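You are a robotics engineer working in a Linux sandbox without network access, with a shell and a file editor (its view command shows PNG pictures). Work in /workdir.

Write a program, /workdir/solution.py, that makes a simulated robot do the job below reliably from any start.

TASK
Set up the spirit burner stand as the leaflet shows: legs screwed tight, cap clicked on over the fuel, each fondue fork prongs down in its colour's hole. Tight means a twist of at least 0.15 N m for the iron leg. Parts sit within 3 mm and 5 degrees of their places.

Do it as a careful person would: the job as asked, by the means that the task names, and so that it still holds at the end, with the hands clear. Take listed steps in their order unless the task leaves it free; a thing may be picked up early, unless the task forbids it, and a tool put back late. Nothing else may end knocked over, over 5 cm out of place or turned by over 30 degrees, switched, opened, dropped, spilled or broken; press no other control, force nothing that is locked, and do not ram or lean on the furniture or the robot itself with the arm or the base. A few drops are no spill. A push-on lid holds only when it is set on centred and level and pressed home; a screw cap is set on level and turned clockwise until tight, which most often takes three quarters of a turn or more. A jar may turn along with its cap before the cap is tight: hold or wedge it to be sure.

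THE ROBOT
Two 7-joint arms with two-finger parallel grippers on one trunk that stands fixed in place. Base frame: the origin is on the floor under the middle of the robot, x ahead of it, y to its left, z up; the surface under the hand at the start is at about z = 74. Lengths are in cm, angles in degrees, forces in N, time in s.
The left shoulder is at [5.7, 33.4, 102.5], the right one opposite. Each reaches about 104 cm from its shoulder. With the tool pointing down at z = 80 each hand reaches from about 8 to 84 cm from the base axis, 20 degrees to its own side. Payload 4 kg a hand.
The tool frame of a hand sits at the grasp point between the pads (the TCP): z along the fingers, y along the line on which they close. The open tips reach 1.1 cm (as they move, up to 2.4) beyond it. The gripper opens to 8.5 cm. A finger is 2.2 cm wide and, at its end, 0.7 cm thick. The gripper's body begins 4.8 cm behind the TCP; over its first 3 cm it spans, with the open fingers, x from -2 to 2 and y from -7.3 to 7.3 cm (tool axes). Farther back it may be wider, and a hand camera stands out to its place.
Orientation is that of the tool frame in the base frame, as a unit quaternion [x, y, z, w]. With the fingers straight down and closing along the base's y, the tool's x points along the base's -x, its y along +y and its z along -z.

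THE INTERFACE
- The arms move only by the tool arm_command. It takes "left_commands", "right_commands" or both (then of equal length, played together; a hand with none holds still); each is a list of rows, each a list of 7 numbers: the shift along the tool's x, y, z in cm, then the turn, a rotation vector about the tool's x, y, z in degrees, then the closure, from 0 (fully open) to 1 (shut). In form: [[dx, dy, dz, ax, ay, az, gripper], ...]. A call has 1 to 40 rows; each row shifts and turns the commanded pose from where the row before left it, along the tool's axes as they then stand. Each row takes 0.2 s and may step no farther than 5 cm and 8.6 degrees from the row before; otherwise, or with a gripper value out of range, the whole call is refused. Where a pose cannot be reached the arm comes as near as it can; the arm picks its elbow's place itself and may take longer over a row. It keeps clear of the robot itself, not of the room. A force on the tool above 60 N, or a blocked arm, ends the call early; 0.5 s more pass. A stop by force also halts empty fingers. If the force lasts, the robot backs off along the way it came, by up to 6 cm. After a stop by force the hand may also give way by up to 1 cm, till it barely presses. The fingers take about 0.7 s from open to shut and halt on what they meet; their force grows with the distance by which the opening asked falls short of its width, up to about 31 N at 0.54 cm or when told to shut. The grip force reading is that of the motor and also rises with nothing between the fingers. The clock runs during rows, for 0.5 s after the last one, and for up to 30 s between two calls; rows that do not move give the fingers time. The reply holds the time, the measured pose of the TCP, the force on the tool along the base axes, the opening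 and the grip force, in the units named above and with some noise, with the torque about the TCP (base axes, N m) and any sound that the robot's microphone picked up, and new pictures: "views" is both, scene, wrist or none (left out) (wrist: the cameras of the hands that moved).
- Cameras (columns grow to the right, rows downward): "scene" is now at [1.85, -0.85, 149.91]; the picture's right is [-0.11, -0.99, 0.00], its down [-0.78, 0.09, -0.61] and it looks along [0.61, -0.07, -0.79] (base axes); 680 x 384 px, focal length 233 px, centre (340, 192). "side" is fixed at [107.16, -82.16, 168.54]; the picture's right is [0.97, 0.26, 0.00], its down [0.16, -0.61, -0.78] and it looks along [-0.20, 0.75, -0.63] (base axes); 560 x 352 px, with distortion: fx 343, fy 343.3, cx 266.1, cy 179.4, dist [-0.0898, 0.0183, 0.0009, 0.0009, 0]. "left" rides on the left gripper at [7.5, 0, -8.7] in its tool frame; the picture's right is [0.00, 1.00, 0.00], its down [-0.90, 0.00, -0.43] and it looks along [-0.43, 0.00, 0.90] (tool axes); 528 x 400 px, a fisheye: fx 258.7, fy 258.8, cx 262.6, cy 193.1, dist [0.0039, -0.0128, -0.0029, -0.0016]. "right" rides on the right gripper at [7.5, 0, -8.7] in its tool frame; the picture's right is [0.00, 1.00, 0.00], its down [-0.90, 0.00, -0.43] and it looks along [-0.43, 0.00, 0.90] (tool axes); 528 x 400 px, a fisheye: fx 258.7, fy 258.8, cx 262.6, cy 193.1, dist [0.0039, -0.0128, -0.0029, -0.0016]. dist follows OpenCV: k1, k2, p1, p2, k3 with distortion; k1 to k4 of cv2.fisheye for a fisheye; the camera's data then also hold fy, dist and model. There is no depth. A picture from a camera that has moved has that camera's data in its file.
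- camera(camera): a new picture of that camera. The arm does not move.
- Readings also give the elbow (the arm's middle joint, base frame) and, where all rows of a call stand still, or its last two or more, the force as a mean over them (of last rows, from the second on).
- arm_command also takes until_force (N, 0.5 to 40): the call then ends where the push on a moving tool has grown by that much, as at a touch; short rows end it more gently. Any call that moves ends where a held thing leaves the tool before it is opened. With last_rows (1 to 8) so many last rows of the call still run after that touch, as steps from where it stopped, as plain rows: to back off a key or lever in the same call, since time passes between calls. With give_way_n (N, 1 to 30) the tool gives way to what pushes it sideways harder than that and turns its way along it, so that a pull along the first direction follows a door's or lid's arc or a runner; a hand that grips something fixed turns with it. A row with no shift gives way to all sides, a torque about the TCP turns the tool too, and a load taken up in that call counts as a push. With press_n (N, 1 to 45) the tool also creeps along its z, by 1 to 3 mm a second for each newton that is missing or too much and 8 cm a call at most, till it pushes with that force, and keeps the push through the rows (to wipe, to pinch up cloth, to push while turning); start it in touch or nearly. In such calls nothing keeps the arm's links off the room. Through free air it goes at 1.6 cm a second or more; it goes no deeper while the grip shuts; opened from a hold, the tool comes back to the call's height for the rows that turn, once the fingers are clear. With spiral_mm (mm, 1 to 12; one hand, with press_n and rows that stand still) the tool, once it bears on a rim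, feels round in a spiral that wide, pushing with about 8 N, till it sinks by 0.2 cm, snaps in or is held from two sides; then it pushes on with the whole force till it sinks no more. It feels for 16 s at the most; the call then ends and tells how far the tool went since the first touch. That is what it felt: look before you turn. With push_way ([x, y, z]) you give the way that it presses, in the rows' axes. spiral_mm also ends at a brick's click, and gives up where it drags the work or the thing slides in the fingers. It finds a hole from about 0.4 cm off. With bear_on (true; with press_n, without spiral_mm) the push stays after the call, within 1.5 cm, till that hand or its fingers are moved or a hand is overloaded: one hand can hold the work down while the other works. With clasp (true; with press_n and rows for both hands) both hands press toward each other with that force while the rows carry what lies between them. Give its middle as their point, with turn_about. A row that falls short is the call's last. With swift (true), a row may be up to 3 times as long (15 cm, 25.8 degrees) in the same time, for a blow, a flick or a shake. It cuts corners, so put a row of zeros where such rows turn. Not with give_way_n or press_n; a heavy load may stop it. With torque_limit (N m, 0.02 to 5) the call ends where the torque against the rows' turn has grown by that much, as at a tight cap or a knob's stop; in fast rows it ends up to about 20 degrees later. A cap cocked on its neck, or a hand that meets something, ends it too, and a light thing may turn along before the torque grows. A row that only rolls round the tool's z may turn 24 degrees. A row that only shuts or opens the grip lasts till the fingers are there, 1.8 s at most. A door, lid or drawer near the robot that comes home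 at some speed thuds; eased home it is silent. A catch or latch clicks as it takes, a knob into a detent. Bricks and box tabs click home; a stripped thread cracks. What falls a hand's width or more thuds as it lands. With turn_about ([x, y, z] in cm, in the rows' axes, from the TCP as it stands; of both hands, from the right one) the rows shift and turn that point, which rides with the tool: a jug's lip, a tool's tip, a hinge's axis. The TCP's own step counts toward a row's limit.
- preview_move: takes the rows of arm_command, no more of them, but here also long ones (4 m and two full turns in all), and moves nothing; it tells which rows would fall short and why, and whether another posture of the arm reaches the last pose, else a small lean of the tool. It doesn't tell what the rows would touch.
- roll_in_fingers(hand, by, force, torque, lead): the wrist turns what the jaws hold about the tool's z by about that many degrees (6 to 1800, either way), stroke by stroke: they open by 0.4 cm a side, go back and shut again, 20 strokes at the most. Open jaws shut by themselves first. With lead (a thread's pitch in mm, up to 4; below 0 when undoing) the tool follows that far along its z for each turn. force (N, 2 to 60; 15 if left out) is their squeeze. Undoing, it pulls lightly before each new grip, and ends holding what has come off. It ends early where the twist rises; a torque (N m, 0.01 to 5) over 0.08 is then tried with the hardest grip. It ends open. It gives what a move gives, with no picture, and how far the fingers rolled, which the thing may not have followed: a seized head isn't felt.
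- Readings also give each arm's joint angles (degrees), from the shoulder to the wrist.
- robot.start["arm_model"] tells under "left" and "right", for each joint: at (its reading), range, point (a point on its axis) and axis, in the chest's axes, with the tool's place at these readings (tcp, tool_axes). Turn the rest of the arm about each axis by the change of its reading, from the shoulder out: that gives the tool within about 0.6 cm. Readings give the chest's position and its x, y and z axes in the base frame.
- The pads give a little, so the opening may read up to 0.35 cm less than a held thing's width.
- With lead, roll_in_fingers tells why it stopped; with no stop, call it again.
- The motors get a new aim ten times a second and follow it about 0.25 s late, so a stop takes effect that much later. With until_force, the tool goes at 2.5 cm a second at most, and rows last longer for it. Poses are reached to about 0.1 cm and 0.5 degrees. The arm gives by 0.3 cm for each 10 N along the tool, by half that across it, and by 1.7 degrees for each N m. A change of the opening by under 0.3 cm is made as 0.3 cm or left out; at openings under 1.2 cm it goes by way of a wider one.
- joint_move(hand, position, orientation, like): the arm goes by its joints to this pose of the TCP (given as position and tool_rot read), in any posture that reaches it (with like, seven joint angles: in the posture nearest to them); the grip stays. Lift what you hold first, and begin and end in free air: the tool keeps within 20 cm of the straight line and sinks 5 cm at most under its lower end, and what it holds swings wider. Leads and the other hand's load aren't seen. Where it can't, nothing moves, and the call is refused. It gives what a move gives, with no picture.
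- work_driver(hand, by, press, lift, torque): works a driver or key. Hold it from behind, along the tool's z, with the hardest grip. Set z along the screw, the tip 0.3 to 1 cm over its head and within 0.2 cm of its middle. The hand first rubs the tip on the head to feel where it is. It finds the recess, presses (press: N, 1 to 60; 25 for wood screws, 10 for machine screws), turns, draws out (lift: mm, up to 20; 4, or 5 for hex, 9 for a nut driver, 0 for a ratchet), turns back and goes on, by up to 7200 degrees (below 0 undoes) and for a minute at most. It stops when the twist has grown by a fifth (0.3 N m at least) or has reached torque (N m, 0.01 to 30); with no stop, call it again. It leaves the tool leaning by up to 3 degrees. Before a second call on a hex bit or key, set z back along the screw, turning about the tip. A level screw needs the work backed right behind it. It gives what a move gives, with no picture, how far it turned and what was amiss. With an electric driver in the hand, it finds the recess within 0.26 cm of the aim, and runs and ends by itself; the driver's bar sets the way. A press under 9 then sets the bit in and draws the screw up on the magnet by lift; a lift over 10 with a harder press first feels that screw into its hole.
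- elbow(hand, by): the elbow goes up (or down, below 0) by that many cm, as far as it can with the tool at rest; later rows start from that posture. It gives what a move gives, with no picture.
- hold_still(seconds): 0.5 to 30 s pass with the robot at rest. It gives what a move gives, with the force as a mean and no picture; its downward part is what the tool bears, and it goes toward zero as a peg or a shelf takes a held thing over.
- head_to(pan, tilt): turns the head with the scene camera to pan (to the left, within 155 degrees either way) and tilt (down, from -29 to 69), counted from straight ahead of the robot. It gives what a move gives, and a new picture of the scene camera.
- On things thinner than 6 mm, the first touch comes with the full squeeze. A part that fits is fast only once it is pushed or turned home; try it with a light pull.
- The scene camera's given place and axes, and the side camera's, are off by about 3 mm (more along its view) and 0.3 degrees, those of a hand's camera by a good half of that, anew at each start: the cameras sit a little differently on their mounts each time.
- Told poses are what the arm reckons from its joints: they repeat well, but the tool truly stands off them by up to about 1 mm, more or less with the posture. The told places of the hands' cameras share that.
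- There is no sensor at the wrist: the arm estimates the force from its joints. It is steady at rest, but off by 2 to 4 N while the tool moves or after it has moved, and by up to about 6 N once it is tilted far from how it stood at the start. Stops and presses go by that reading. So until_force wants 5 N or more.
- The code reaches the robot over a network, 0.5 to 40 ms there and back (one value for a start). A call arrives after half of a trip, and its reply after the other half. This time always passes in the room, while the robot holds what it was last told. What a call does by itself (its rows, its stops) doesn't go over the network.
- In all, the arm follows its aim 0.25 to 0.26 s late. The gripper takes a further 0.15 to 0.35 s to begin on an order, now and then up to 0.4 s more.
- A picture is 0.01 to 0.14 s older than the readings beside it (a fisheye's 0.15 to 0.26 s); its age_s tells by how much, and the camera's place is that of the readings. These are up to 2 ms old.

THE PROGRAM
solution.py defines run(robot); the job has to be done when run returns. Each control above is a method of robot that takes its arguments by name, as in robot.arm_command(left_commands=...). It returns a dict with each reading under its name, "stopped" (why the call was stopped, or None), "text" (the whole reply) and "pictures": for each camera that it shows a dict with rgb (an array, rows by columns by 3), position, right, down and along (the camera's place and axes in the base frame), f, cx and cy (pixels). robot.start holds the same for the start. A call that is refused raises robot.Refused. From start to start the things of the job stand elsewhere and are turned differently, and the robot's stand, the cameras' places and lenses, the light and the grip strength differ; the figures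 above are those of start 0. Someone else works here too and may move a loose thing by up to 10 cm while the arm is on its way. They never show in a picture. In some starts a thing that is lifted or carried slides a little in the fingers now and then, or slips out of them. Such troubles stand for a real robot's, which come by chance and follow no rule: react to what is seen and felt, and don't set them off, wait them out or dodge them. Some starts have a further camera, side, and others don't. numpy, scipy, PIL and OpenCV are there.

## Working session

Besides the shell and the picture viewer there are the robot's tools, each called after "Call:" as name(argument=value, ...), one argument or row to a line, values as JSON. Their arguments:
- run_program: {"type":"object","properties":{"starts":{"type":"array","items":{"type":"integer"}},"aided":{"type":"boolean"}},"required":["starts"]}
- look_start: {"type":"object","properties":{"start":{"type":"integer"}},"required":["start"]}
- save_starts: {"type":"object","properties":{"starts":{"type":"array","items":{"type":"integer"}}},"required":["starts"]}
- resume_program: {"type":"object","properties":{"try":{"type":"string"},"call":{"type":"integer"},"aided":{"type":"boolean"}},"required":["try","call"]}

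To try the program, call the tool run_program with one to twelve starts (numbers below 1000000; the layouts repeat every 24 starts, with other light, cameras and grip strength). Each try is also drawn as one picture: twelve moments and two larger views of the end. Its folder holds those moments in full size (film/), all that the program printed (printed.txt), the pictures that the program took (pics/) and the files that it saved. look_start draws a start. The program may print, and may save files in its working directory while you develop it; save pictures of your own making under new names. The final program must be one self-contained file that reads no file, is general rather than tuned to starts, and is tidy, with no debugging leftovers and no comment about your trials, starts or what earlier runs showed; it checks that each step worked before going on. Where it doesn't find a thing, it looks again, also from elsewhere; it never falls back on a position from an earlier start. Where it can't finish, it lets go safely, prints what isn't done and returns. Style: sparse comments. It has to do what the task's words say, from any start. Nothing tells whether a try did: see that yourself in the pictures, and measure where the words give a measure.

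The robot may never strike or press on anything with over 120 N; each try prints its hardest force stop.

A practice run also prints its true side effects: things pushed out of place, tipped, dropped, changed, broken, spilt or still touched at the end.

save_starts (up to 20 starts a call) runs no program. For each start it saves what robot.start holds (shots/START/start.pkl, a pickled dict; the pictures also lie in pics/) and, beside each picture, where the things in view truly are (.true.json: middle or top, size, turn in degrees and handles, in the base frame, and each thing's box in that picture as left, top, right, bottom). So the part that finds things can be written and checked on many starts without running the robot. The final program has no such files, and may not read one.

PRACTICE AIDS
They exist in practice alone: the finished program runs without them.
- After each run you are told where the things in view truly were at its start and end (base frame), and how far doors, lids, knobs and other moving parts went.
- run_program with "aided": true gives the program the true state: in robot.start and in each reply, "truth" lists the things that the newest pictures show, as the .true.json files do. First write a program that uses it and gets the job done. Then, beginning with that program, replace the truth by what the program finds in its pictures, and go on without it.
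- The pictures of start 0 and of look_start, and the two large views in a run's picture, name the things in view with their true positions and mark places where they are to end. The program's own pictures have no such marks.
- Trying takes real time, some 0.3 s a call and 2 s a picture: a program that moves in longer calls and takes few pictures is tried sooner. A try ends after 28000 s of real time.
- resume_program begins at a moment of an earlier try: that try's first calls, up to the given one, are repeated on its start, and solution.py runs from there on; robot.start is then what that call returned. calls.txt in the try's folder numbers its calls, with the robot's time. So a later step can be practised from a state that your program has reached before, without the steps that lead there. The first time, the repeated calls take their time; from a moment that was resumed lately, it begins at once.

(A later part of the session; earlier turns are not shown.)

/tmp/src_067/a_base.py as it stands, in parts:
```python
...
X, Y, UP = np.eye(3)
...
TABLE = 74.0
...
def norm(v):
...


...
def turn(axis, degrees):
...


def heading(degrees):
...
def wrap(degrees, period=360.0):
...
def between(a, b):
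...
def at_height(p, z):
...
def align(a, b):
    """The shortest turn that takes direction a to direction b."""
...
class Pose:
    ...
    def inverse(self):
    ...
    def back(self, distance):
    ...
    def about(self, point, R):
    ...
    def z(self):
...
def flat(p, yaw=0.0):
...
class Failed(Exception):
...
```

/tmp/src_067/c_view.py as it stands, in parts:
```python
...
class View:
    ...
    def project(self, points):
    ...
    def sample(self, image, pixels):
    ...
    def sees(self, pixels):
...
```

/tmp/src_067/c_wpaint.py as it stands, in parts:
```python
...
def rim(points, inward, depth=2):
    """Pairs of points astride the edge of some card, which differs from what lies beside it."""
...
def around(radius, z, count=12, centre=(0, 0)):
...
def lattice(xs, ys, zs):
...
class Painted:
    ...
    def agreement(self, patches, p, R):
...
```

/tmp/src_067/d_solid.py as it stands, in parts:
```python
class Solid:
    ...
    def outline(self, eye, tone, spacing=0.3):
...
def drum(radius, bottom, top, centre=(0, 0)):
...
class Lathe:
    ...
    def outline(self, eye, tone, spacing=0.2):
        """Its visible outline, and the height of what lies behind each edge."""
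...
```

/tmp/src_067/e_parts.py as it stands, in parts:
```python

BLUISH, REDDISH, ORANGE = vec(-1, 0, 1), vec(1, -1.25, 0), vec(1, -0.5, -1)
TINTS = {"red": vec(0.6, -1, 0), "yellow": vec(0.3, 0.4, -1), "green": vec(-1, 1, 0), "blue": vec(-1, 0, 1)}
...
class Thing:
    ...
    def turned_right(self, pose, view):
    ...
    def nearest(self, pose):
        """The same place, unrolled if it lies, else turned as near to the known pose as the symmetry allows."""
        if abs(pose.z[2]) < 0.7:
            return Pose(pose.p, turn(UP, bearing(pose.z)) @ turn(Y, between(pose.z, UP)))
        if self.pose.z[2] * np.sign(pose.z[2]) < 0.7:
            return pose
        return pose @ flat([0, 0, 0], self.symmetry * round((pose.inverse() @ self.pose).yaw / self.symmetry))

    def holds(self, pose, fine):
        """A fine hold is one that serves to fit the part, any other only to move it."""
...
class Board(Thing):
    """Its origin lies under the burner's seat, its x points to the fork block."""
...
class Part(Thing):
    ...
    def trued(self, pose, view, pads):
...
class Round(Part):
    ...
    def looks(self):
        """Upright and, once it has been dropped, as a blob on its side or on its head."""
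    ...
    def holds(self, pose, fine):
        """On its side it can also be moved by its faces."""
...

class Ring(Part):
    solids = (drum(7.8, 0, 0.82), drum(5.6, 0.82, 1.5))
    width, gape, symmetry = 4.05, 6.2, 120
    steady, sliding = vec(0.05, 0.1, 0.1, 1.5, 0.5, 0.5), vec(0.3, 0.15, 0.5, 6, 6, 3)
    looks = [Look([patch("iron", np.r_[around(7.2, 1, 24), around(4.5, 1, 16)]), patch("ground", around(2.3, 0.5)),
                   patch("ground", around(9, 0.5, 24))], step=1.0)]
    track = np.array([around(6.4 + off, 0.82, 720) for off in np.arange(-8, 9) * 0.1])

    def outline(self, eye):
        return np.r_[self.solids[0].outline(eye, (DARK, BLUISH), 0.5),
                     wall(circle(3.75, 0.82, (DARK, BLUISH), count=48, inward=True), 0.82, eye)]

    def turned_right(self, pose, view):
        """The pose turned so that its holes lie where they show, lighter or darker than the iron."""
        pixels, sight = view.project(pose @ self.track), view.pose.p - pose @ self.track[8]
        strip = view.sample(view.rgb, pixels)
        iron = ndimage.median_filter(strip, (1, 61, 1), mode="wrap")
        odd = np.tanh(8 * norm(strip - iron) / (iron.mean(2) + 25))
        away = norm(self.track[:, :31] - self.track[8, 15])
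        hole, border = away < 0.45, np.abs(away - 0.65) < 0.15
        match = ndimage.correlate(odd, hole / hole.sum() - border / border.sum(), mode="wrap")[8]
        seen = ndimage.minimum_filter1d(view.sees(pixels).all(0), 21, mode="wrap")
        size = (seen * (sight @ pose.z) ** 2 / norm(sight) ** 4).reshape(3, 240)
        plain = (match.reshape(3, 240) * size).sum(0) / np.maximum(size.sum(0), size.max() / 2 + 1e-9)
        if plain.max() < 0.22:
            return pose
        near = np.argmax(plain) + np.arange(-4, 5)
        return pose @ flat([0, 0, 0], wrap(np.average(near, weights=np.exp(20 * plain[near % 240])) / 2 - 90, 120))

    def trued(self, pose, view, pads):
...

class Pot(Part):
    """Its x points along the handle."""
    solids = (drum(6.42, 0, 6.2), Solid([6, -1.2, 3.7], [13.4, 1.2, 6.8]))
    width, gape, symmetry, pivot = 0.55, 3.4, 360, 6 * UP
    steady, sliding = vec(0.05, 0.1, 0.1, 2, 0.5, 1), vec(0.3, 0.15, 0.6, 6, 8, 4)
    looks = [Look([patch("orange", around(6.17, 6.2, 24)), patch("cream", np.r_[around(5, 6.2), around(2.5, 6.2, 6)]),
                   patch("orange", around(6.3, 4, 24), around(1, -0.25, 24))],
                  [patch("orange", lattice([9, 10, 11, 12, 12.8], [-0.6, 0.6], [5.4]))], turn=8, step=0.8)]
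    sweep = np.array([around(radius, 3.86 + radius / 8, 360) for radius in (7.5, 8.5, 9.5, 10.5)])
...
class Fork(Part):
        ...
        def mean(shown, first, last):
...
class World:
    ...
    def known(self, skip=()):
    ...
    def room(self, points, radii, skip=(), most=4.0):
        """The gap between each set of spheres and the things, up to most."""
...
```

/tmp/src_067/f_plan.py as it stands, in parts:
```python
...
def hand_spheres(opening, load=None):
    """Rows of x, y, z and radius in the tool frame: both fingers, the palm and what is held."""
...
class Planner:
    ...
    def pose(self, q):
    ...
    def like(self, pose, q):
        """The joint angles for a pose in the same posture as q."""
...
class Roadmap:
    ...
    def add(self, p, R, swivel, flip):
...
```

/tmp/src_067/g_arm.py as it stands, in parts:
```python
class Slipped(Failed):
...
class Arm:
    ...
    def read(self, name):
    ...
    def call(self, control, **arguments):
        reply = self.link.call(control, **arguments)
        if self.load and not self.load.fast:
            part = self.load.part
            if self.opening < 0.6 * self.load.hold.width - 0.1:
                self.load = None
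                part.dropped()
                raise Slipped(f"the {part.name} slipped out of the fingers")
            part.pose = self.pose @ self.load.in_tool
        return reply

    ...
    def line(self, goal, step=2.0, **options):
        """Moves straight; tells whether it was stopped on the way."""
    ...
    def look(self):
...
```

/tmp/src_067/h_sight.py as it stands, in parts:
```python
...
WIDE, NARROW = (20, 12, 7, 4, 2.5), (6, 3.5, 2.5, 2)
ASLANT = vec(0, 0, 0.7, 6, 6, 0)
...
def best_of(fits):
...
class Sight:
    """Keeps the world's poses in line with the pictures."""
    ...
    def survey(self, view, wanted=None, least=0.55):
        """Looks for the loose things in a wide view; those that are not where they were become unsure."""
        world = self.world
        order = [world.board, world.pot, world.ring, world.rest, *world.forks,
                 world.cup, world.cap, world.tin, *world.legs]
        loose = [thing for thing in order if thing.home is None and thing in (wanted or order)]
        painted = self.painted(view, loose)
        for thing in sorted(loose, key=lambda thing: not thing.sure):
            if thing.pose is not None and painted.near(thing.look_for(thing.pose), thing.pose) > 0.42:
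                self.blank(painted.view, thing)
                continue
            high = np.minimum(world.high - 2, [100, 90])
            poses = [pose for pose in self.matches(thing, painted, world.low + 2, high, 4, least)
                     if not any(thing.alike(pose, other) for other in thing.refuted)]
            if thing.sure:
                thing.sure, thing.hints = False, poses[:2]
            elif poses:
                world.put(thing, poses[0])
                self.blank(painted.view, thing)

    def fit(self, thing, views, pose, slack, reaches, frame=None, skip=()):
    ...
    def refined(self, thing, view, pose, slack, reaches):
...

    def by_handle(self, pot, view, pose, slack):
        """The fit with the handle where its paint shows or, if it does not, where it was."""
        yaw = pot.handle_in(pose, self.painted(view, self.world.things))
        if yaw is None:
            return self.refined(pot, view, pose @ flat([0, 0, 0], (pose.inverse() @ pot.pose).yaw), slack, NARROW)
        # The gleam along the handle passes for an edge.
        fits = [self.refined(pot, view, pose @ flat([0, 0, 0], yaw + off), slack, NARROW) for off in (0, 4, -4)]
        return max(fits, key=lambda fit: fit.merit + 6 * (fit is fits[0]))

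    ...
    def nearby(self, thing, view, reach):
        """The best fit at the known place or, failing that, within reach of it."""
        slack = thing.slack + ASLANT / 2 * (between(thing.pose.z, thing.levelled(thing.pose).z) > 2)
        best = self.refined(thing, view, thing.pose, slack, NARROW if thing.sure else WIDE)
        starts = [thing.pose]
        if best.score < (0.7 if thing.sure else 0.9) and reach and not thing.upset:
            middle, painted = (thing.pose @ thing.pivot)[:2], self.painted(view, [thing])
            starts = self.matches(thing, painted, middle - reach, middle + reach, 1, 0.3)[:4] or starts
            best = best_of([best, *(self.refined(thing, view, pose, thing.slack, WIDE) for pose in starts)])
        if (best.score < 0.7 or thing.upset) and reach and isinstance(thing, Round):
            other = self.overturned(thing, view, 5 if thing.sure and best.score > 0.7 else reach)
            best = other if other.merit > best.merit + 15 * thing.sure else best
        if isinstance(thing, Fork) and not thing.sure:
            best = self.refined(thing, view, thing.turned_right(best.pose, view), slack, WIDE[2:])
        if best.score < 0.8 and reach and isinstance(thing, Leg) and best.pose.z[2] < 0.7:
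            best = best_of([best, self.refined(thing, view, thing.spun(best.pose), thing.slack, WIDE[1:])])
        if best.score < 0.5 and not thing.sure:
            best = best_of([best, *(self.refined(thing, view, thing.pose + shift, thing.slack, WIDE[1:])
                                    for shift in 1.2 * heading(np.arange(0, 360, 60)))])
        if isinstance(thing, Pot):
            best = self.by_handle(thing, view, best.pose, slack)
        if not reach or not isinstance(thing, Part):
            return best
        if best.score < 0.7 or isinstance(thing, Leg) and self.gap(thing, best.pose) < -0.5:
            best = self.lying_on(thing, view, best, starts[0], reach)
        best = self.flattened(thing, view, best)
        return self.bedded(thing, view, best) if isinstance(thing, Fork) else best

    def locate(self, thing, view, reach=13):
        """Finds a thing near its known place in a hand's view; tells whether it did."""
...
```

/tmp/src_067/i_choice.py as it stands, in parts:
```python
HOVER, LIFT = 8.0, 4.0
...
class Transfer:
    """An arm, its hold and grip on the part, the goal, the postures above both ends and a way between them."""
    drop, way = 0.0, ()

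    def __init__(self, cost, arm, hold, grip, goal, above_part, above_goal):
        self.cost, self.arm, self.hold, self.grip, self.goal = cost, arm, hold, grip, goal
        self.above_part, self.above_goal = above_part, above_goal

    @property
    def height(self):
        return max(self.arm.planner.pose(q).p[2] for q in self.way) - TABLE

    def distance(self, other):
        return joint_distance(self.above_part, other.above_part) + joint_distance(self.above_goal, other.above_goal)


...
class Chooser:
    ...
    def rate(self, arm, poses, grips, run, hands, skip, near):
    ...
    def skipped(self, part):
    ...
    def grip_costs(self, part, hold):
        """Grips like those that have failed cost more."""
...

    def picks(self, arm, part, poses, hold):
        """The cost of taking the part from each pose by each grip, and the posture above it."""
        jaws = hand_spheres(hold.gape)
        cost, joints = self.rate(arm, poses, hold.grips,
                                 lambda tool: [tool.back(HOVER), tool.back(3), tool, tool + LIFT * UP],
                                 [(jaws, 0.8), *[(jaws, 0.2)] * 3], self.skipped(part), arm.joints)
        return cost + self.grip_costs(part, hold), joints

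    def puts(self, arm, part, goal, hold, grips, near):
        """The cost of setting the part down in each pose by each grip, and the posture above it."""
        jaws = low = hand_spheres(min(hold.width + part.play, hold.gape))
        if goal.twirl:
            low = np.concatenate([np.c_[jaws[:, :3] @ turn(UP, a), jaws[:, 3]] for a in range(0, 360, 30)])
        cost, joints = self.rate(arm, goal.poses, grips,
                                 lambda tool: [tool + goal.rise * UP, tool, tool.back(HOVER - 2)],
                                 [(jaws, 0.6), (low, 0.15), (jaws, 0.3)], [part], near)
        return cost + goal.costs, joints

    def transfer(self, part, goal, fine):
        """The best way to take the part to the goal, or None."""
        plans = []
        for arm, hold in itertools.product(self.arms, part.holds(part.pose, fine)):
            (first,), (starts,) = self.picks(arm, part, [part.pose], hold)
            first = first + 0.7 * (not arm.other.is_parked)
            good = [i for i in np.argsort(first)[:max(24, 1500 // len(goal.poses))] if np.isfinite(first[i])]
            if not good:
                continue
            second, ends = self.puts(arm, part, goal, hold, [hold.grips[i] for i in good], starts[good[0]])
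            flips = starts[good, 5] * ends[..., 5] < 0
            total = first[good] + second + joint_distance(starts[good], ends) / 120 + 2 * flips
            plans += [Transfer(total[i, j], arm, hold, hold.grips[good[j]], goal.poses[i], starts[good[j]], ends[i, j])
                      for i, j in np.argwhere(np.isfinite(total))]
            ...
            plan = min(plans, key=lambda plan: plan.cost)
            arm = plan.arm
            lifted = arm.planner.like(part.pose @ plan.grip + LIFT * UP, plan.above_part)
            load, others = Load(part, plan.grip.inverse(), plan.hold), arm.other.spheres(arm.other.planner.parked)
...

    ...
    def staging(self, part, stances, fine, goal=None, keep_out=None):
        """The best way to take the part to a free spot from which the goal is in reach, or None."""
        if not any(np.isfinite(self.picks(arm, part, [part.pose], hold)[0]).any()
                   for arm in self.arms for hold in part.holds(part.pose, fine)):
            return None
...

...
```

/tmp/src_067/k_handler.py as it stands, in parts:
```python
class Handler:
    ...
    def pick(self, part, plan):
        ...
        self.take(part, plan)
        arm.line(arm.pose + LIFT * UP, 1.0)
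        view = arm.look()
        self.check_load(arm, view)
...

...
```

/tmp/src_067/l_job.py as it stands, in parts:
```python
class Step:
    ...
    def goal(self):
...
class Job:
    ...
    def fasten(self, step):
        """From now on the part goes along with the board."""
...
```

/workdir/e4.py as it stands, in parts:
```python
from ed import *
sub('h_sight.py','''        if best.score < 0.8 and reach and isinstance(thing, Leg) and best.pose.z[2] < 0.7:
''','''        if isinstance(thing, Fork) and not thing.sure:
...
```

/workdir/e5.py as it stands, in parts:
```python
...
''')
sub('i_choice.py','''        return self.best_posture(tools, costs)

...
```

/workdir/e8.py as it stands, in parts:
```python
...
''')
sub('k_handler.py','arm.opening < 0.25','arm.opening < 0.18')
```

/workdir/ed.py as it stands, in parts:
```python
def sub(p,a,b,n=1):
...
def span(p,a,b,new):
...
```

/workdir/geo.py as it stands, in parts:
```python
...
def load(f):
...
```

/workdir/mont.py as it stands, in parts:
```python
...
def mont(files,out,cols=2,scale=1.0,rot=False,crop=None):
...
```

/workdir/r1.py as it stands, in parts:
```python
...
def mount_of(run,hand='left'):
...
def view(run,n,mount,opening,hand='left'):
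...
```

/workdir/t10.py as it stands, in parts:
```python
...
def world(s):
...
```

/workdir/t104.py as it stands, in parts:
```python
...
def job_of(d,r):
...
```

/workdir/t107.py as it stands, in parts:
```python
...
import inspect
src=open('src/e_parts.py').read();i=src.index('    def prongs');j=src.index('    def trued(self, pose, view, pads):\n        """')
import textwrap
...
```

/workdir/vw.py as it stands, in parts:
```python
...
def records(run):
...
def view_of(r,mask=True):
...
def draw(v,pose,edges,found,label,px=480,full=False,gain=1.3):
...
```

View /workdir/v/a.png

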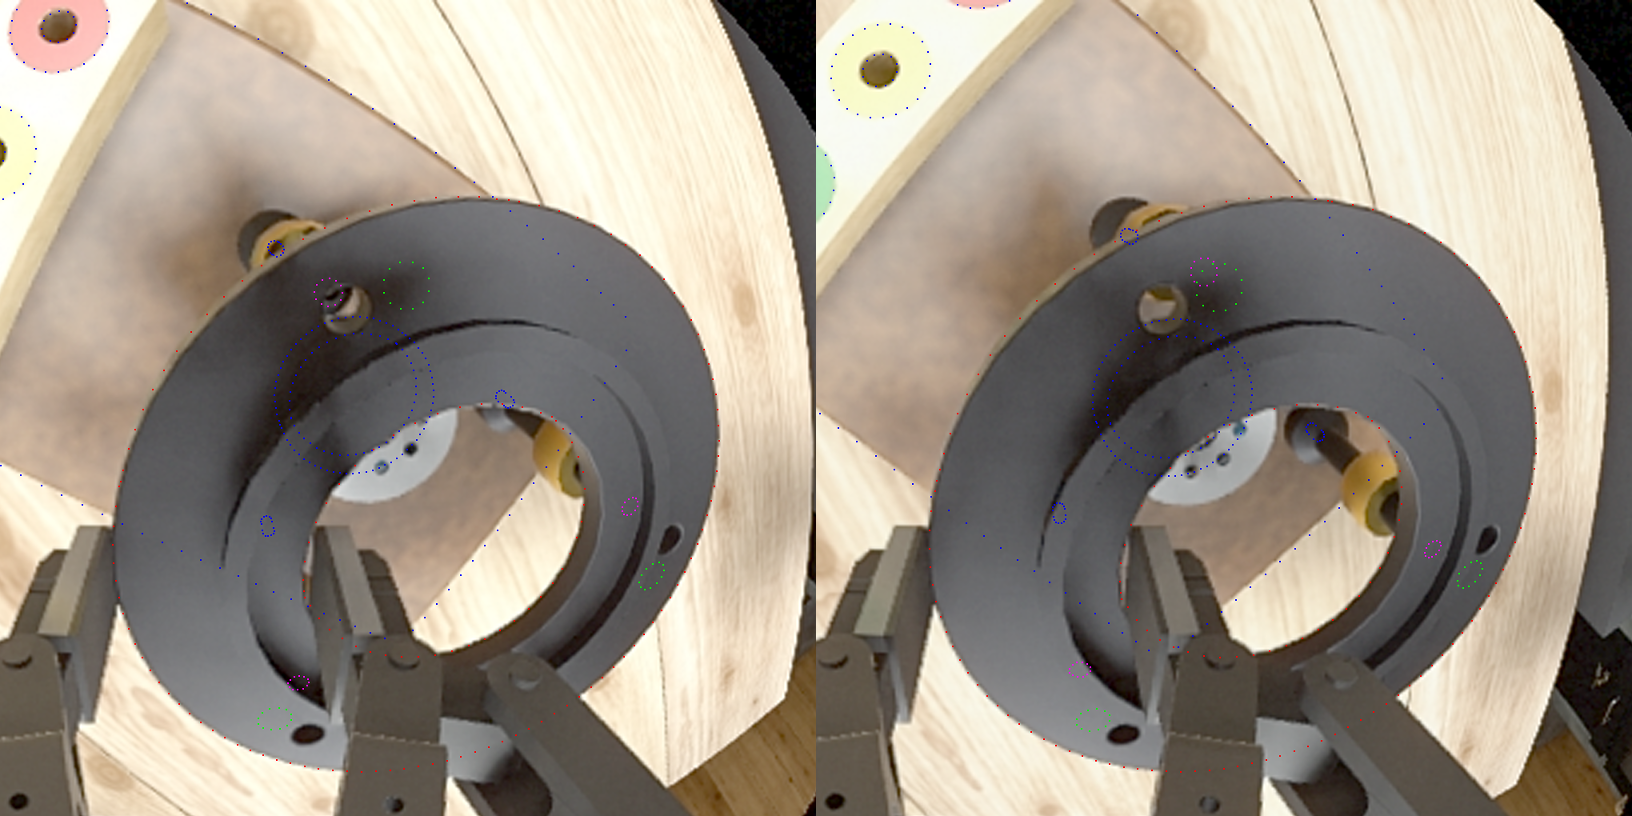

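```bash
cd /workdir && cp -r src /tmp/src_before_ring && ls runs | sed 's/_start.*//' | uniq -c | tr '\n' ' '; ls runs/*/views.pkl | wc -l; cat > r2.py <<'EOF'
from vw import *
import r1
out=[]
for d in sorted(glob.glob('runs/*/views.pkl')):
    run=d.split('/')[1]
    try: R=records(run)
    except Exception as e: print(run,e);continue
    seen=set()
    for r in R[::-1]:
        if r['name']=='pot ring' and r['n'] not in seen and r['score']>0.5:
            seen.add(r['n']);r=dict(r);r['run']=run;r.pop('edges');r['truth']=[t for t in (r['truth'] or []) if t['name']=='pot ring'];out.append(r)
pickle.dump(out,open('/tmp/rings.pkl','wb'));print(len(out),len({r['run'] for r in out}),sum(r['kind']=='fit' for r in out),sum(bool(r['truth']) for r in out))
EOF
python r2.py; ls -la /tmp/rings.pkl
```

```text
     12 052      12 053      12 054       1 055      12 056      12 057      12 058      12 059      12 060       1 061       1 062      12 063      12 064       8 065       6 066      12 067 101
922 98 444 922
-rw-r--r-- 1 agent agent 329752145 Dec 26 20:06 /tmp/rings.pkl
```

```bash
cd /workdir && cat > r3.py <<'EOF'
from vw import *
import r1
R=pickle.load(open('/tmp/rings.pkl','rb'));ring=Ring('r')
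items=[]
def curves(pose,view):
    pixels,sight=view.project(pose@ring.track),view.pose.p-pose@ring.track[8]
    strip=view.sample(view.rgb,pixels)
    seen=ndimage.minimum_filter1d(view.sees(pixels).all(0),21,mode="wrap")
    size=(seen*(sight@pose.z)**2/norm(sight)**4).reshape(3,240)
    return strip.astype(np.float16),size
for r in R:
    v=view_of(r);pose=Pose(*r['pose'])
    if abs(pose.z[2])<.7: continue
    items.append((r['run'],r['n'],r['kind'],pose.yaw,r['truth'][0]['yaw'] if r['truth'] else None,v.tool.yaw,*curves(pose,v)))
run='067_start254';m,f,k=r1.mount_of(run);w=World();s=Sight(w)
for n in (612,616,619,629,632,643):
    v=r1.view(run,n,m,4.05);t=v.tool
    f=best_of([s.fit(w.ring,[v],flat(t.p+5.78*sg*t.R[:,1]-2.1*UP,t.yaw+60),[.5,.5,.5,3,3,0],WIDE) for sg in (1,-1)])
    items.append((run,n,'fit',f.pose.yaw,t.yaw+60,t.yaw,*curves(f.pose,v)))
pickle.dump(items,open('/tmp/strips.pkl','wb'))
EOF
python r3.py; cat > r4.py <<'EOF'
from lib import *
items=pickle.load(open('/tmp/strips.pkl','rb'));track=Ring.track
offs=track[:,:31]-track[8,15];away=norm(offs)
def old(strip):
    iron=ndimage.median_filter(strip,(1,61,1),mode="wrap")
    odd=np.tanh(8*norm(strip-iron)/(iron.mean(2)+25))
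    hole,border=away<0.45,np.abs(away-0.65)<0.15
    return ndimage.correlate(odd,hole/hole.sum()-border/border.sum(),mode="wrap")[8]
def circ(strip,radius):
    d=heading(np.arange(0,360,22.5))*radius
    rows=8+d[:,:1]/0.1+np.zeros(720);cols=np.arange(720)+d[:,1:2]/0.05585
    return np.stack([ndimage.map_coordinates(strip[...,c],[rows,cols],order=1,mode='grid-wrap') for c in range(3)],-1)
def rimd(strip,a=.32,b=.56,c=.8,k=8):
    i,o,f=(circ(strip,r) for r in (a,b,c));base=o.mean(2)+25
    return (np.tanh(k*norm(i-o)/base)-np.tanh(k*norm(o-f)/base)).mean(0)
def both(strip): return (old(strip)+rimd(strip))/2
for name,fn in (('old',old),('rim',rimd),('rim2',lambda s:rimd(s,.3,.58,.8,5)),('rim3',lambda s:rimd(s,.35,.55,.75,10)),('both',both)):
    res=[]
    for run,n,kind,yaw,ty,tool,strip,size in items:
        match=fn(strip.astype(np.float32))
        plain=(match.reshape(3,240)*size).sum(0)/np.maximum(size.sum(0),size.max()/2+1e-9)
        b=np.argmax(plain);near=b+np.arange(-4,5);a=wrap(np.average(near,weights=np.exp(20*plain[near%240]))/2-90,120)
        second=plain[np.abs(wrap(np.arange(240)-b,240))>11].max()
        res.append((wrap(yaw+a-ty,120) if ty is not None else np.nan,plain.max(),second,kind=='fit'))
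    res=np.array(res);e=np.abs(res[:,0]);good=e<3
    print(name,'n',len(e),'wrong',(e>=3).sum(),'wrong peaks',np.sort(res[e>=3,1])[-8:],'| good peak pct',np.percentile(res[good,1],[0,1,5,50]),'second pct',np.percentile(res[good,2],[50,95,99,100]),'err sd',res[good,0].std().round(2),res[good&(res[:,3]>0),0].std().round(2))
    print('   254:',res[-6:,:3].ravel().round(2))
EOF
python r4.py
```

```text
old n 928 wrong 127 wrong peaks [0.113 0.124 0.365 0.425 0.442 0.446 0.451 0.49 ] | good peak pct [0.263 0.329 0.419 0.567] second pct [0.135 0.329 0.394 0.447] err sd 0.4 0.43
   254: [  0.01   0.7    0.13   0.09   0.46   0.45 -10.27   0.44   0.38 -11.8    0.45   0.38  -9.7    0.49   0.34 -11.67   0.45   0.4 ]
rim n 928 wrong 123 wrong peaks [0.06  0.103 0.119 0.191 0.234 0.234 0.283 0.296] | good peak pct [0.187 0.258 0.31  0.423] second pct [0.142 0.217 0.257 0.358] err sd 0.52 0.43
   254: [-0.04  0.48  0.15  0.58  0.54  0.2   1.12  0.45  0.26  0.63  0.49  0.2   0.83  0.43  0.2   0.76  0.5   0.19]
rim2 n 928 wrong 121 wrong peaks [0.    0.    0.127 0.169 0.202 0.318 0.34  0.358] | good peak pct [0.305 0.361 0.447 0.591] second pct [0.161 0.247 0.286 0.361] err sd 0.41 0.4
   254: [0.06 0.64 0.2  0.58 0.68 0.26 1.03 0.59 0.27 0.63 0.61 0.23 0.78 0.6  0.25 0.86 0.65 0.25]
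rim3 n 928 wrong 125 wrong peaks [0.109 0.195 0.199 0.217 0.225 0.229 0.277 0.29 ] | good peak pct [0.159 0.223 0.258 0.355] second pct [0.138 0.214 0.247 0.304] err sd 0.6 0.47
   254: [-0.05  0.39  0.14  0.65  0.44  0.17  1.06  0.44  0.24  0.59  0.44  0.18  0.87  0.39  0.16  0.71  0.47  0.17]
both n 928 wrong 121 wrong peaks [0.    0.    0.    0.033 0.048 0.117 0.118 0.127] | good peak pct [0.248 0.301 0.37  0.488] second pct [0.102 0.201 0.241 0.304] err sd 0.4 0.4
   254: [-0.03  0.59  0.07  0.52  0.5   0.24  0.83  0.4   0.26  0.57  0.43  0.3   0.67  0.38  0.26  0.62  0.45  0.26]
```

```bash
cd /workdir && cat > r5.py <<'EOF'
exec(open('r4.py').read().split("for name,fn")[0])
def rimq(strip,a,b,c,k):
    i,o,f=(circ(strip,r) for r in (a,b,c));base=o.mean(2)+25
    return (np.tanh(k*norm(i-o)/base)*(1-np.tanh(k*norm(o-f)/base))).mean(0)
for name,fn in (('rim2',lambda s:rimd(s,.3,.58,.8,5)),('a',lambda s:rimd(s,.27,.6,.8,5)),('b',lambda s:rimd(s,.27,.58,.8,8)),('c',lambda s:rimd(s,.2,.6,.8,6)),('q',lambda s:rimq(s,.28,.58,.8,6)),('mix',lambda s:(old(s)+2*rimd(s,.3,.58,.8,5))/3)):
    res=[]
    for run,n,kind,yaw,ty,tool,strip,size in items:
        match=fn(strip.astype(np.float32))
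        plain=(match.reshape(3,240)*size).sum(0)/np.maximum(size.sum(0),size.max()/2+1e-9)
        b=np.argmax(plain);near=b+np.arange(-4,5);a=wrap(np.average(near,weights=np.exp(20*plain[near%240]))/2-90,120)
        second=plain[np.abs(wrap(np.arange(240)-b,240))>11].max()
        res.append((wrap(yaw+a-ty,120) if ty is not None else np.nan,plain.max(),second,kind=='fit'))
    res=np.array(res);e=np.abs(res[:,0]);good=e<3
    print(name,'wrong',(e>=3).sum(),'wrong peaks',np.sort(res[e>=3,1])[-5:],'| good peak',np.percentile(res[good,1],[0,1,5,50]),'margin',np.percentile(res[good,1]-res[good,2],[0,1,5,50]),'sd',res[good,0].std().round(2),res[good&(res[:,3]>0),0].std().round(2),'254',(res[-6:,1]-res[-6:,2]).min().round(2))
    if name=='rim2': print([(items[i][0],items[i][1],items[i][2],res[i,1].round(2)) for i in np.flatnonzero((e>=3)&(res[:,1]>.1))])
EOF
python r5.py
```

```text
rim2 wrong 121 wrong peaks [0.169 0.202 0.318 0.34  0.358] | good peak [0.305 0.361 0.447 0.591] margin [0.031 0.166 0.259 0.427] sd 0.41 0.4 254 0.32
[('052_start179', 553, 'fit', np.float64(0.36)), ('053_start186', 1171, 'fit', np.float64(0.17)), ('056_start203', 556, 'fit', np.float64(0.34)), ('059_start186', 630, 'fit', np.float64(0.2)), ('059_start205', 680, 'fit', np.float64(0.13)), ('060_start203', 577, 'fit', np.float64(0.32))]
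a wrong 121 wrong peaks [0.207 0.302 0.398 0.42  0.443] | good peak [0.346 0.429 0.502 0.649] margin [0.005 0.196 0.267 0.451] sd 0.41 0.4 254 0.3
b wrong 124 wrong peaks [0.278 0.324 0.367 0.385 0.403] | good peak [0.239 0.308 0.368 0.49 ] margin [0.012 0.059 0.145 0.302] sd 0.53 0.46 254 0.15
c wrong 121 wrong peaks [0.283 0.342 0.455 0.494 0.497] | good peak [0.338 0.425 0.467 0.618] margin [0.066 0.087 0.179 0.374] sd 0.46 0.46 254 0.18
q wrong 127 wrong peaks [0.366 0.421 0.457 0.46  0.484] | good peak [0.383 0.412 0.46  0.575] margin [0.031 0.054 0.116 0.263] sd 0.45 0.42 254 0.18
mix wrong 121 wrong peaks [0.101 0.106 0.211 0.212 0.229] | good peak [0.3   0.378 0.449 0.577] margin [0.152 0.208 0.282 0.458] sd 0.39 0.39 254 0.25
```

```bash
cd /workdir && cat > p1.py <<'EOF'
from ed import *
sub('e_parts.py','''    track = np.array([around(6.4 + off, 0.82, 720) for off in np.arange(-8, 9) * 0.1])
''','''    track = np.array([[around(6.4, 0.82, 720) + radius * heading(np.arange(720) / 2 + way) for way in range(0, 360, 24)]
                      for radius in (0.3, 0.58, 0.8)])
''')
span('e_parts.py','''        """The pose turned so that its holes lie where they show''','''        plain = (match.reshape(3, 240)''','''        """The pose turned so that its holes lie where they show; unlike a gleam, a hole has a sharp rim."""
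        def step(a, b, gain):
            return np.tanh(gain * norm(a - b) / (b.mean(2) + 25)).mean(0)

        pixels, sight = view.project(pose @ self.track), view.pose.p - pose @ self.track[0].mean(0)
        inside, border, outside = view.sample(view.rgb, pixels)
        iron = ndimage.median_filter(border, (1, 61, 1), mode="wrap")
        odd = step(inside, iron, 8) - step(border, iron, 8)
        match = (odd + 2 * step(inside, border, 5) - 2 * step(outside, border, 5)) / 3
        seen = view.sees(pixels).all((0, 1))
        size = (seen * (sight @ pose.z) ** 2 / norm(sight) ** 4).reshape(3, 240)
''')
sub('e_parts.py','if plain.max() < 0.22:','if plain.max() < 0.25:')
EOF
cat ed.py; python p1.py; grep -n "def turned_right" -A20 src/e_parts.py | sed -n 22,48p
```

```text
def sub(p,a,b,n=1):
    p='/workdir/src/'+p;s=open(p).read();assert s.count(a)>=1,(p,a);assert n!=1 or s.count(a)==1,(p,a,s.count(a));open(p,'w').write(s.replace(a,b))
def span(p,a,b,new):
    p='/workdir/src/'+p;s=open(p).read();assert s.count(a)==1,(p,a,s.count(a));i=s.index(a);j=s.index(b,i) if b else len(s);open(p,'w').write(s[:i]+new+s[j:])
--
288:    def turned_right(self, pose, view):
289-        """The pose turned so that its holes lie where they show; unlike a gleam, a hole has a sharp rim."""
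290-        def step(a, b, gain):
291-            return np.tanh(gain * norm(a - b) / (b.mean(2) + 25)).mean(0)
292-
293-        pixels, sight = view.project(pose @ self.track), view.pose.p - pose @ self.track[0].mean(0)
294-        inside, border, outside = view.sample(view.rgb, pixels)
295-        iron = ndimage.median_filter(border, (1, 61, 1), mode="wrap")
296-        odd = step(inside, iron, 8) - step(border, iron, 8)
297-        match = (odd + 2 * step(inside, border, 5) - 2 * step(outside, border, 5)) / 3
298-        seen = view.sees(pixels).all((0, 1))
299-        size = (seen * (sight @ pose.z) ** 2 / norm(sight) ** 4).reshape(3, 240)
300-        plain = (match.reshape(3, 240) * size).sum(0) / np.maximum(size.sum(0), size.max() / 2 + 1e-9)
301-        if plain.max() < 0.25:
302-            return pose
303-        near = np.argmax(plain) + np.arange(-4, 5)
304-        return pose @ flat([0, 0, 0], wrap(np.average(near, weights=np.exp(20 * plain[near % 240])) / 2 - 90, 120))
305-
306-    def trued(self, pose, view, pads):
307-        return self.turned_right(pose, view)
308-
--
445:    def turned_right(self, pose, view):
446-        """The lying pose or its reverse: as the fork is known to point or, if it is not, as its steel shows."""
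447-        def plain(trial):
448-            # A seam in the table passes for a shaft, but not for prongs.
```

```bash
cd /workdir && cat > r6.py <<'EOF'
from vw import *
import r1
R=pickle.load(open('/tmp/rings.pkl','rb'));ring=Ring('r');res=[];t0=time.time()
rng=np.random.default_rng(0)
for r in R:
    v=view_of(r);pose=Pose(*r['pose'])@flat([0,0,0],rng.uniform(-60,60))
    p=ring.turned_right(pose,v)
    res.append((p is pose,wrap(p.yaw-r['truth'][0]['yaw'],120),r['kind']=='fit'))
res=np.array(res,float);f=res[:,0]==0
print('none',(~f).sum(),'found',f.sum(),'bad',[(R[i]['run'],R[i]['n'],R[i]['kind'],res[i,1].round(1)) for i in np.flatnonzero(f&(np.abs(res[:,1])>2))],'sd',res[f&(np.abs(res[:,1])<3),1].std(),(time.time()-t0)/len(R))
print('locates without holes',[(R[i]['run'],R[i]['n']) for i in np.flatnonzero(~f&(res[:,2]==0))])
run='067_start254';m,f,k=r1.mount_of(run);w=World();s=Sight(w)
for n in (612,616,619,629,632,643):
    v=r1.view(run,n,m,4.05);t=v.tool
    f=best_of([s.fit(w.ring,[v],flat(t.p+5.78*sg*t.R[:,1]-2.1*UP,t.yaw+20),[.5,.5,.5,3,3,0],WIDE) for sg in (1,-1)])
    print(n,round(wrap(ring.turned_right(f.pose,v).yaw-t.yaw-60,120),1),end='; ')
EOF
python r6.py
```

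```text
none 114 found 808 bad [('052_start179', 553, 'fit', np.float64(-45.3)), ('053_start171', 495, 'fit', np.float64(-43.8)), ('053_start186', 1171, 'fit', np.float64(-48.5)), ('056_start203', 556, 'fit', np.float64(-46.3)), ('056_start204', 571, 'fit', np.float64(-45.8)), ('059_start186', 630, 'fit', np.float64(-47.4)), ('060_start203', 577, 'fit', np.float64(-59.9))] sd 0.4079890724142302 0.0327745761374848
locates without holes []
612 0.0; 616 0.7; 619 1.1; 629 0.6; 632 0.9; 643 0.8; 
```

```bash
cd /workdir && grep -h -A2 "left the tool" runs/0[56]*/log.txt | grep -v "^--" | grep -v "fit \|leaflet" | cut -c1-150 | head -24; grep -h "slipped" runs/*/printed.txt | sed 's/.*s: //; s/leg ./leg/; s/the [a-z]* fork/fork/' | sort | uniq -c; grep -l "ring slipped\|caquelon slipped" runs/*/printed.txt; grep -h LANDED runs/*/log.txt | grep "ring\|caq" | cut -c1-150
```

```text
[208s c144]   stopped arm_command stopped in row 5 (right hand): the held thing left the tool; the commanded pose is now the measured one
[209s c145] !! 209 s: the burner cup slipped out of the fingers
[221s c151]   LANDED [('burner cup', [76.9, -15.5, 75.2], 0)]
[309s c217]   stopped joint_move stopped (right hand): the held thing left the tool; the commanded pose is now the measured one
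[309s c217]   SWING the fuel tin slipped out of the fingers [  3.   72.9 -29.   28.1  23.5  60.2  12. ] [  8.36  64.22 -29.59  37.6   15.74  64.99  33
[309s c217] !! 309 s: the fuel tin slipped out of the fingers
[767s c394]   stopped joint_move stopped (right hand): the held thing left the tool; the commanded pose is now the measured one
[767s c394]   SWING the leg 3 slipped out of the fingers [ 20.   54.6 -29.3  40.8  28.4  74.2 -17.6] [ 19.57  54.73 -30.    41.13  28.93  73.97 -17.82
[767s c394] !! 767 s: the leg 3 slipped out of the fingers
[1135s c537]   stopped arm_command stopped in row 5 (right hand): the held thing left the tool; the commanded pose is now the measured one
[1136s c538] !! 1136 s: the pot ring slipped out of the fingers
[1146s c544]   LANDED [('pot ring', [74.6, -37.3, 74.7], 0)]
[1664s c901]   stopped joint_move stopped (left hand): the held thing left the tool; the commanded pose is now the measured one
[1664s c901]   SWING the blue fork slipped out of the fingers [-14.2  43.6 -28.9  94.9  27.   48.  -98.5] [ -15.51   42.32  -30.    101.25   28.83   4
[1664s c901] !! 1664 s: the blue fork slipped out of the fingers
[287s c214]   stopped joint_move stopped (right hand): the held thing left the tool; the commanded pose is now the measured one
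[287s c214]   SWING the leg 1 slipped out of the fingers [ 36.1  64.8 -29.4  34.8  28.9  70.2  90.7] [ 45.53  49.31 -30.    52.27  65.59  71.3   98.24
[287s c214] !! 287 s: the leg 1 slipped out of the fingers
[1102s c577]   stopped joint_move stopped (left hand): the held thing left the tool; the commanded pose is now the measured one
[1102s c577]   SWING the caquelon slipped out of the fingers [ -9.3  59.2 -26.9  39.8  22.2  82.8 -81.9] [ -4.71  48.81 -30.    49.58  21.24  85.13 -9
[1102s c577] !! 1102 s: the caquelon slipped out of the fingers
[563s c329]   stopped joint_move stopped (left hand): the held thing left the tool; the commanded pose is now the measured one
[563s c329]   SWING the leg 2 slipped out of the fingers [ -6.8  65.2 -30.6  60.7 -24.1  60.7 -53.4] [ -6.66  65.02 -30.    61.03 -24.79  60.67 -52.84
[563s c329] !! 563 s: the leg 2 slipped out of the fingers
     23 fork slipped out of the fingers
      5 the burner cap slipped out of the fingers
     12 the burner cup slipped out of the fingers
      1 the caquelon slipped out of the fingers
      3 the fuel tin slipped out of the fingers
     49 the leg slipped out of the fingers
      7 the pot ring slipped out of the fingers
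runs/052_start177/printed.txt
runs/052_start178/printed.txt
runs/053_start186/printed.txt
runs/054_start198/printed.txt
runs/056_start207/printed.txt
runs/059_start208/printed.txt
runs/067_start251/printed.txt
runs/067_start254/printed.txt
[1146s c544]   LANDED [('pot ring', [74.6, -37.3, 74.7], 0)]
[1120s c584]   LANDED [('small caquelon', [71.1, 34.3, 77.4], 0)]
[2071s c1103]   LANDED [('pot ring', [63.5, 18.4, 74.7], 0)]
[1110s c566]   LANDED [('pot ring', [81.7, -34.5, 74.7], 0)]
[1049s c530]   LANDED [('pot ring', [43.9, 5.7, 85.3], 0)]
[1120s c555]   LANDED [('pot ring', [49.4, 41.1, 74.7], 0)]
```

```bash
cd /workdir && cat > p2.py <<'EOF'
from ed import *
sub('g_arm.py','''            part = self.load.part
            if self.opening < 0.6 * self.load.hold.width - 0.1:
                self.load = None
                part.dropped()
                raise Slipped(f"the {part.name} slipped out of the fingers")
            part.pose = self.pose @ self.load.in_tool
''','''            part = self.load.part
            part.pose = self.pose @ self.load.in_tool
            if self.opening < 0.6 * self.load.hold.width - 0.1:
                self.load = None
                part.dropped()
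                raise Slipped(f"the {part.name} slipped out of the fingers")
''')
sub('e_parts.py','''    def trued(self, pose, view, pads):
        return pose

''','''    def trued(self, pose, view, pads):
        return pose

    def fills(self, pose, painted):
        return True

''')
sub('e_parts.py','''class Ring(Part):
    solids = (drum(7.8, 0, 0.82), drum(5.6, 0.82, 1.5))
''','''class Broad(Part):
    """A part that may come to rest on the stand, at any height and slant, if it falls."""
    slants = [turn(heading(way), tilt) for tilt, count in ((0, 1), (16, 6), (32, 10), (48, 14), (64, 16))
              for way in np.arange(count) * 360 / count]

    def dropped(self):
        self.sure, self.upset = False, True
        self.pose = flat(at_height(self.pose.p, min(self.pose.p[2], STAND_TOP)), self.pose.yaw)

    def levelled(self, pose):
        return pose.about(pose @ self.pivot, align(pose.z, UP))

    def nearest(self, pose):
        return self.turned_near(pose)


class Ring(Broad):
    solids = (drum(7.8, 0, 0.82), drum(5.6, 0.82, 1.5), drum(3.75, 0, 0.82))
''')
sub('e_parts.py','class Pot(Part):','class Pot(Broad):')
sub('e_parts.py','''        if self.pose.z[2] * np.sign(pose.z[2]) < 0.7:
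            return pose
        return pose @''','''        return pose if self.pose.z[2] * np.sign(pose.z[2]) < 0.7 else self.turned_near(pose)

    def turned_near(self, pose):
        return pose @''')
sub('e_parts.py','''BLUISH, REDDISH, ORANGE =''','''STAND_TOP = TABLE + 11.4
BLUISH, REDDISH, ORANGE =''')
sub('h_sight.py','''            if thing.sure:
                thing.sure, thing.hints''','''            if thing.sure or isinstance(thing, Broad) and thing.upset and thing.pose is not None:
                thing.sure, thing.hints''')
sub('h_sight.py','''    def by_handle(self''','''    def fallen(self, part, view, reach):
        """The best fit of a broad part at any slant, from the table up to the stand's top."""
        painted, steps = self.painted(view, self.world.things), np.arange(-reach, reach, 1.3)
        spots = part.centre * [1, 1, 0] + lattice(steps, steps, np.arange(TABLE, STAND_TOP + 2, 2))
        keys, found = part.looks[0].keys, []
        for R in part.slants:
            p = spots[spots[:, 2] + (part.skin @ R[2]).min() > TABLE - 1]
            score = painted.agreement(keys, p, np.broadcast_to(R, (len(p), 3, 3)))
            found += [(score[i], Pose(p[i], R) @ flat([0, 0, 0], part.pose.yaw)) for i in np.argsort(-score)[:3]]
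        starts = [pose for _, pose in sorted(found, key=lambda match: -match[0])[:16]]
        fits = [self.refined(part, view, pose, part.slack + 2 * ASLANT, WIDE) for pose in starts]
        return max(fits, key=lambda fit: fit.merit)

    def by_handle(self''')
sub('h_sight.py','''        slack = thing.slack + ASLANT / 2 * (between(thing.pose.z, thing.levelled(thing.pose).z) > 2)
''','''        aloft = isinstance(thing, Broad) and thing.upset and thing.pose.p[2] > TABLE + 2.5
        slack = thing.slack + ASLANT / 2 * (aloft or between(thing.pose.z, thing.levelled(thing.pose).z) > 2)
''')
sub('h_sight.py','''and reach and not thing.upset:''','''and reach and not (thing.upset and isinstance(thing, Round)):''')
sub('h_sight.py','''        if isinstance(thing, Fork) and not thing.sure:
''','''        if (best.score < 0.7 or thing.upset and not thing.sure) and reach and isinstance(thing, Broad):
            other = self.fallen(thing, view, reach)
            best = other if other.merit > best.merit + 15 else best
        if isinstance(thing, Fork) and not thing.sure:
''')
# way out
sub('i_choice.py','''    drop, way = 0.0, ()
''','''    drop, way, lift = 0.0, (), (LIFT * UP,)
''')
span('i_choice.py','''    def picks(self''','''    def puts(self''','''    def way_out(self, part):
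        """The shifts by which a part is lifted; a broad one that has fallen is first drawn clear of the legs."""
        if not (isinstance(part, Broad) and part.upset):
            return Transfer.lift
        skin = part.pose @ part.skin
        rises = np.linspace(1, max(LIFT, STAND_TOP + 2 - skin[:, 2].min()), 12)[:, None] * UP
        asides = np.concatenate([around(radius, 0, count) for radius, count in ((0, 1), (0.8, 8), (1.6, 12), (2.4, 16))])
        gaps = self.world.room(skin + (asides[:, None] + rises)[:, :, None], 0.0, [part], 1.2)
        aside = asides[np.argmax(gaps.min(1) + gaps.mean(1) - norm(asides) / 8)]
        return aside / 2 + rises[0] / 2, aside + rises[0], aside + rises[-1]

    def picks(self, arm, part, poses, hold, lift=Transfer.lift):
        """The cost of taking the part from each pose by each grip, and the posture above it."""
        jaws, shut = hand_spheres(hold.gape), hand_spheres(hold.width)
        cost, joints = self.rate(arm, poses, hold.grips,
                                 lambda tool: [tool.back(HOVER), tool.back(3), tool, *(tool + shift for shift in lift)],
                                 [(jaws, 0.8), *[(jaws, 0.2)] * 2, *[(shut, 0.2)] * len(lift)],
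                                 self.skipped(part), arm.joints)
        return cost + self.grip_costs(part, hold), joints

''')
sub('i_choice.py','''        plans = []
        for arm, hold in itertools.product(self.arms, part.holds(part.pose, fine)):
            (first,), (starts,) = self.picks(arm, part, [part.pose], hold)''','''        plans, lift = [], self.way_out(part)
        for arm, hold in itertools.product(self.arms, part.holds(part.pose, fine)):
            (first,), (starts,) = self.picks(arm, part, [part.pose], hold, lift)''')
sub('i_choice.py','''            arm = plan.arm
            lifted = arm.planner.like(part.pose @ plan.grip + LIFT * UP, plan.above_part)''','''            arm, plan.lift = plan.arm, lift
            lifted = arm.planner.like(part.pose @ plan.grip + lift[-1], plan.above_part)''')
sub('i_choice.py','''self.picks(arm, part, [part.pose], hold)[0]).any()
''','''self.picks(arm, part, [part.pose], hold, self.way_out(part))[0]).any()
''')
sub('k_handler.py','''        arm.line(arm.pose + LIFT * UP, 1.0)
        view = arm.look()''','''        start, care = arm.pose, {"until_force": 15} if len(plan.lift) > 1 else {}
        for shift in plan.lift:
            if arm.line(start + shift, 1.0, **care) and care:
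                raise Failed(f"the {part.name} is caught on something")
        view = arm.look()''')
EOF
python p2.py; cat t104.py | head -30
```

```text
from vw import *
import collections
class FakeRobot:
    class Refused(Exception): pass
    def __init__(s,st): s.start=st
def job_of(d,r):
    job=Job(FakeRobot(start(int(d.split('start')[1])%24)));w=job.world
    for a in job.arms: job.link.readings[a.hand+'_joint angles']=a.planner.parked
    for t in w.things:
        if t.name in r['world']: t.pose=Pose(*r['world'][t.name]);t.sure=True
    w.low,w.high=vec(24,-62),vec(104,66)
    return job
def feasible(job,f):
    return [k for k,h in enumerate(f.holds(f.pose,False)) if any(np.isfinite(job.chooser.picks(a,f,[f.pose],h)[0]).any() for a in job.arms)]
def scenes(n,seed=0):
    rng=np.random.default_rng(seed);runs=sorted(glob.glob('runs/056_start*'))
    for d in runs:
        r=records(d[5:])[-1];job=job_of(d,r);w=job.world;keep=[f.pose for f in w.forks];made=0
        while made<n:
            k=rng.integers(4);f=w.forks[k];f.has_fallen=True
            for i,g in enumerate(w.forks): g.pose=keep[i] if i<k else None
            c=w.board.pose@vec(rng.uniform(0,32),rng.uniform(-22,22),0);yaw=rng.uniform(0,360)
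            for h in (0.55,2.55):
                p=lying(c+h*UP-11*heading(yaw),yaw);f.pose=p
                loc=w.board.pose.inverse()@(p@(16*UP))
                if w.room((p@f.skin)[None],0.,[f])[0]>-0.02 and (h<1 or Board.plate.distance(HERE,(loc-UP)[None])[0]<0.01): break
            else: continue
            made+=1;yield d,job,f,k,h
if __name__=='__main__':
    stat=collections.Counter();t0=time.process_time();bad=[]
```

```bash
cd /workdir && cat > r7.py <<'EOF'
from t104 import *
import r1
ims=[]
for run,ns,b0,drop in (('067_start251',(617,620),flat([55.6,8.3,74],161),[46,16,95]),('067_start254',(655,658),flat([50.1,10.4,74],-62.6),[50,10,88])):
    m,f,k=r1.mount_of(run);job=job_of(run,dict(world={}));w=job.world;s=Sight(w)
    w.leaflet.pose=flat([92,5,74],180)
    v=r1.view(run,ns[0],m,8.5);b=s.fit(w.board,[v],b0,w.board.slack,WIDE);w.board.pose=b.pose;print('board',b.score,b.pose.p,b.pose.yaw)
    for st in job.steps[:6]: job.fasten(st)
    for n in ns:
        v=r1.view(run,n,m,8.5);w.ring.pose=flat(drop);w.ring.dropped();t=time.process_time()
        f=s.nearby(w.ring,v,13);t=time.process_time()-t;ok=s.locate(w.ring,v)
        print(n,ok,round(f.score,2),f.count,w.ring.centre,'tilt',round(between(f.pose.z,UP),1),round(wrap(f.pose.yaw,120)),f'{t:.1f}s')
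        ims.append(draw(v,f.pose,np.r_[w.ring.outline(f.pose.inverse()@v.pose.p)[:,:3],Board.studs-1.2*UP],None,str(n),400))
    t=time.process_time();print(np.array(job.chooser.way_out(w.ring)),time.process_time()-t)
    p=job.chooser.transfer(w.ring,job.steps[6].goal(),True);print(p and (p.cost,p.arm.hand,len(p.way)))
    (h,)=w.ring.holds(w.ring.pose,True)
    for a in job.arms: print(a.hand,np.isfinite(job.chooser.picks(a,w.ring,[w.ring.pose],h,job.chooser.way_out(w.ring))[0]).sum(),np.isfinite(job.chooser.picks(a,w.ring,[w.ring.pose],h)[0]).sum(),len(h.grips))
    pickle.dump({t.name:(t.pose.p,t.pose.R) for t in w.known()},open(f'/tmp/w{run[-3:]}.pkl','wb'))
mont(ims,'v/a.png',4)
EOF
python r7.py
```

```text
board 0.661498708010336 [55.523  8.108 74.   ] 161.38740807555587
617 True 0.97 157 [51.68  11.489 79.038] tilt 19.0 31 2.5s
620 False 0.4 158 [46.026 16.    86.15 ] tilt 68.7 24 4.8s
[[0.  0.  0.5]
 [0.  0.  1. ]
 [0.  0.  4. ]] 0.034916577000000615
(np.float64(2.3759630514628824), 'left', 1)
left 120 120 120
right 74 74 120
board 0.5459317585301837 [50.109 10.313 74.   ] -62.431507454621645
655 True 0.97 154 [49.565 10.448 86.18 ] tilt 0.6 -50 1.9s
658 True 0.96 154 [49.514 10.497 86.14 ] tilt 0.8 -49 1.8s
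[[0.  0.  0.5]
 [0.  0.  1. ]
 [0.  0.  4. ]] 0.04387368300000105
(np.float64(2.2014665358008036), 'left', 1)
left 120 120 120
right 88 88 120
```

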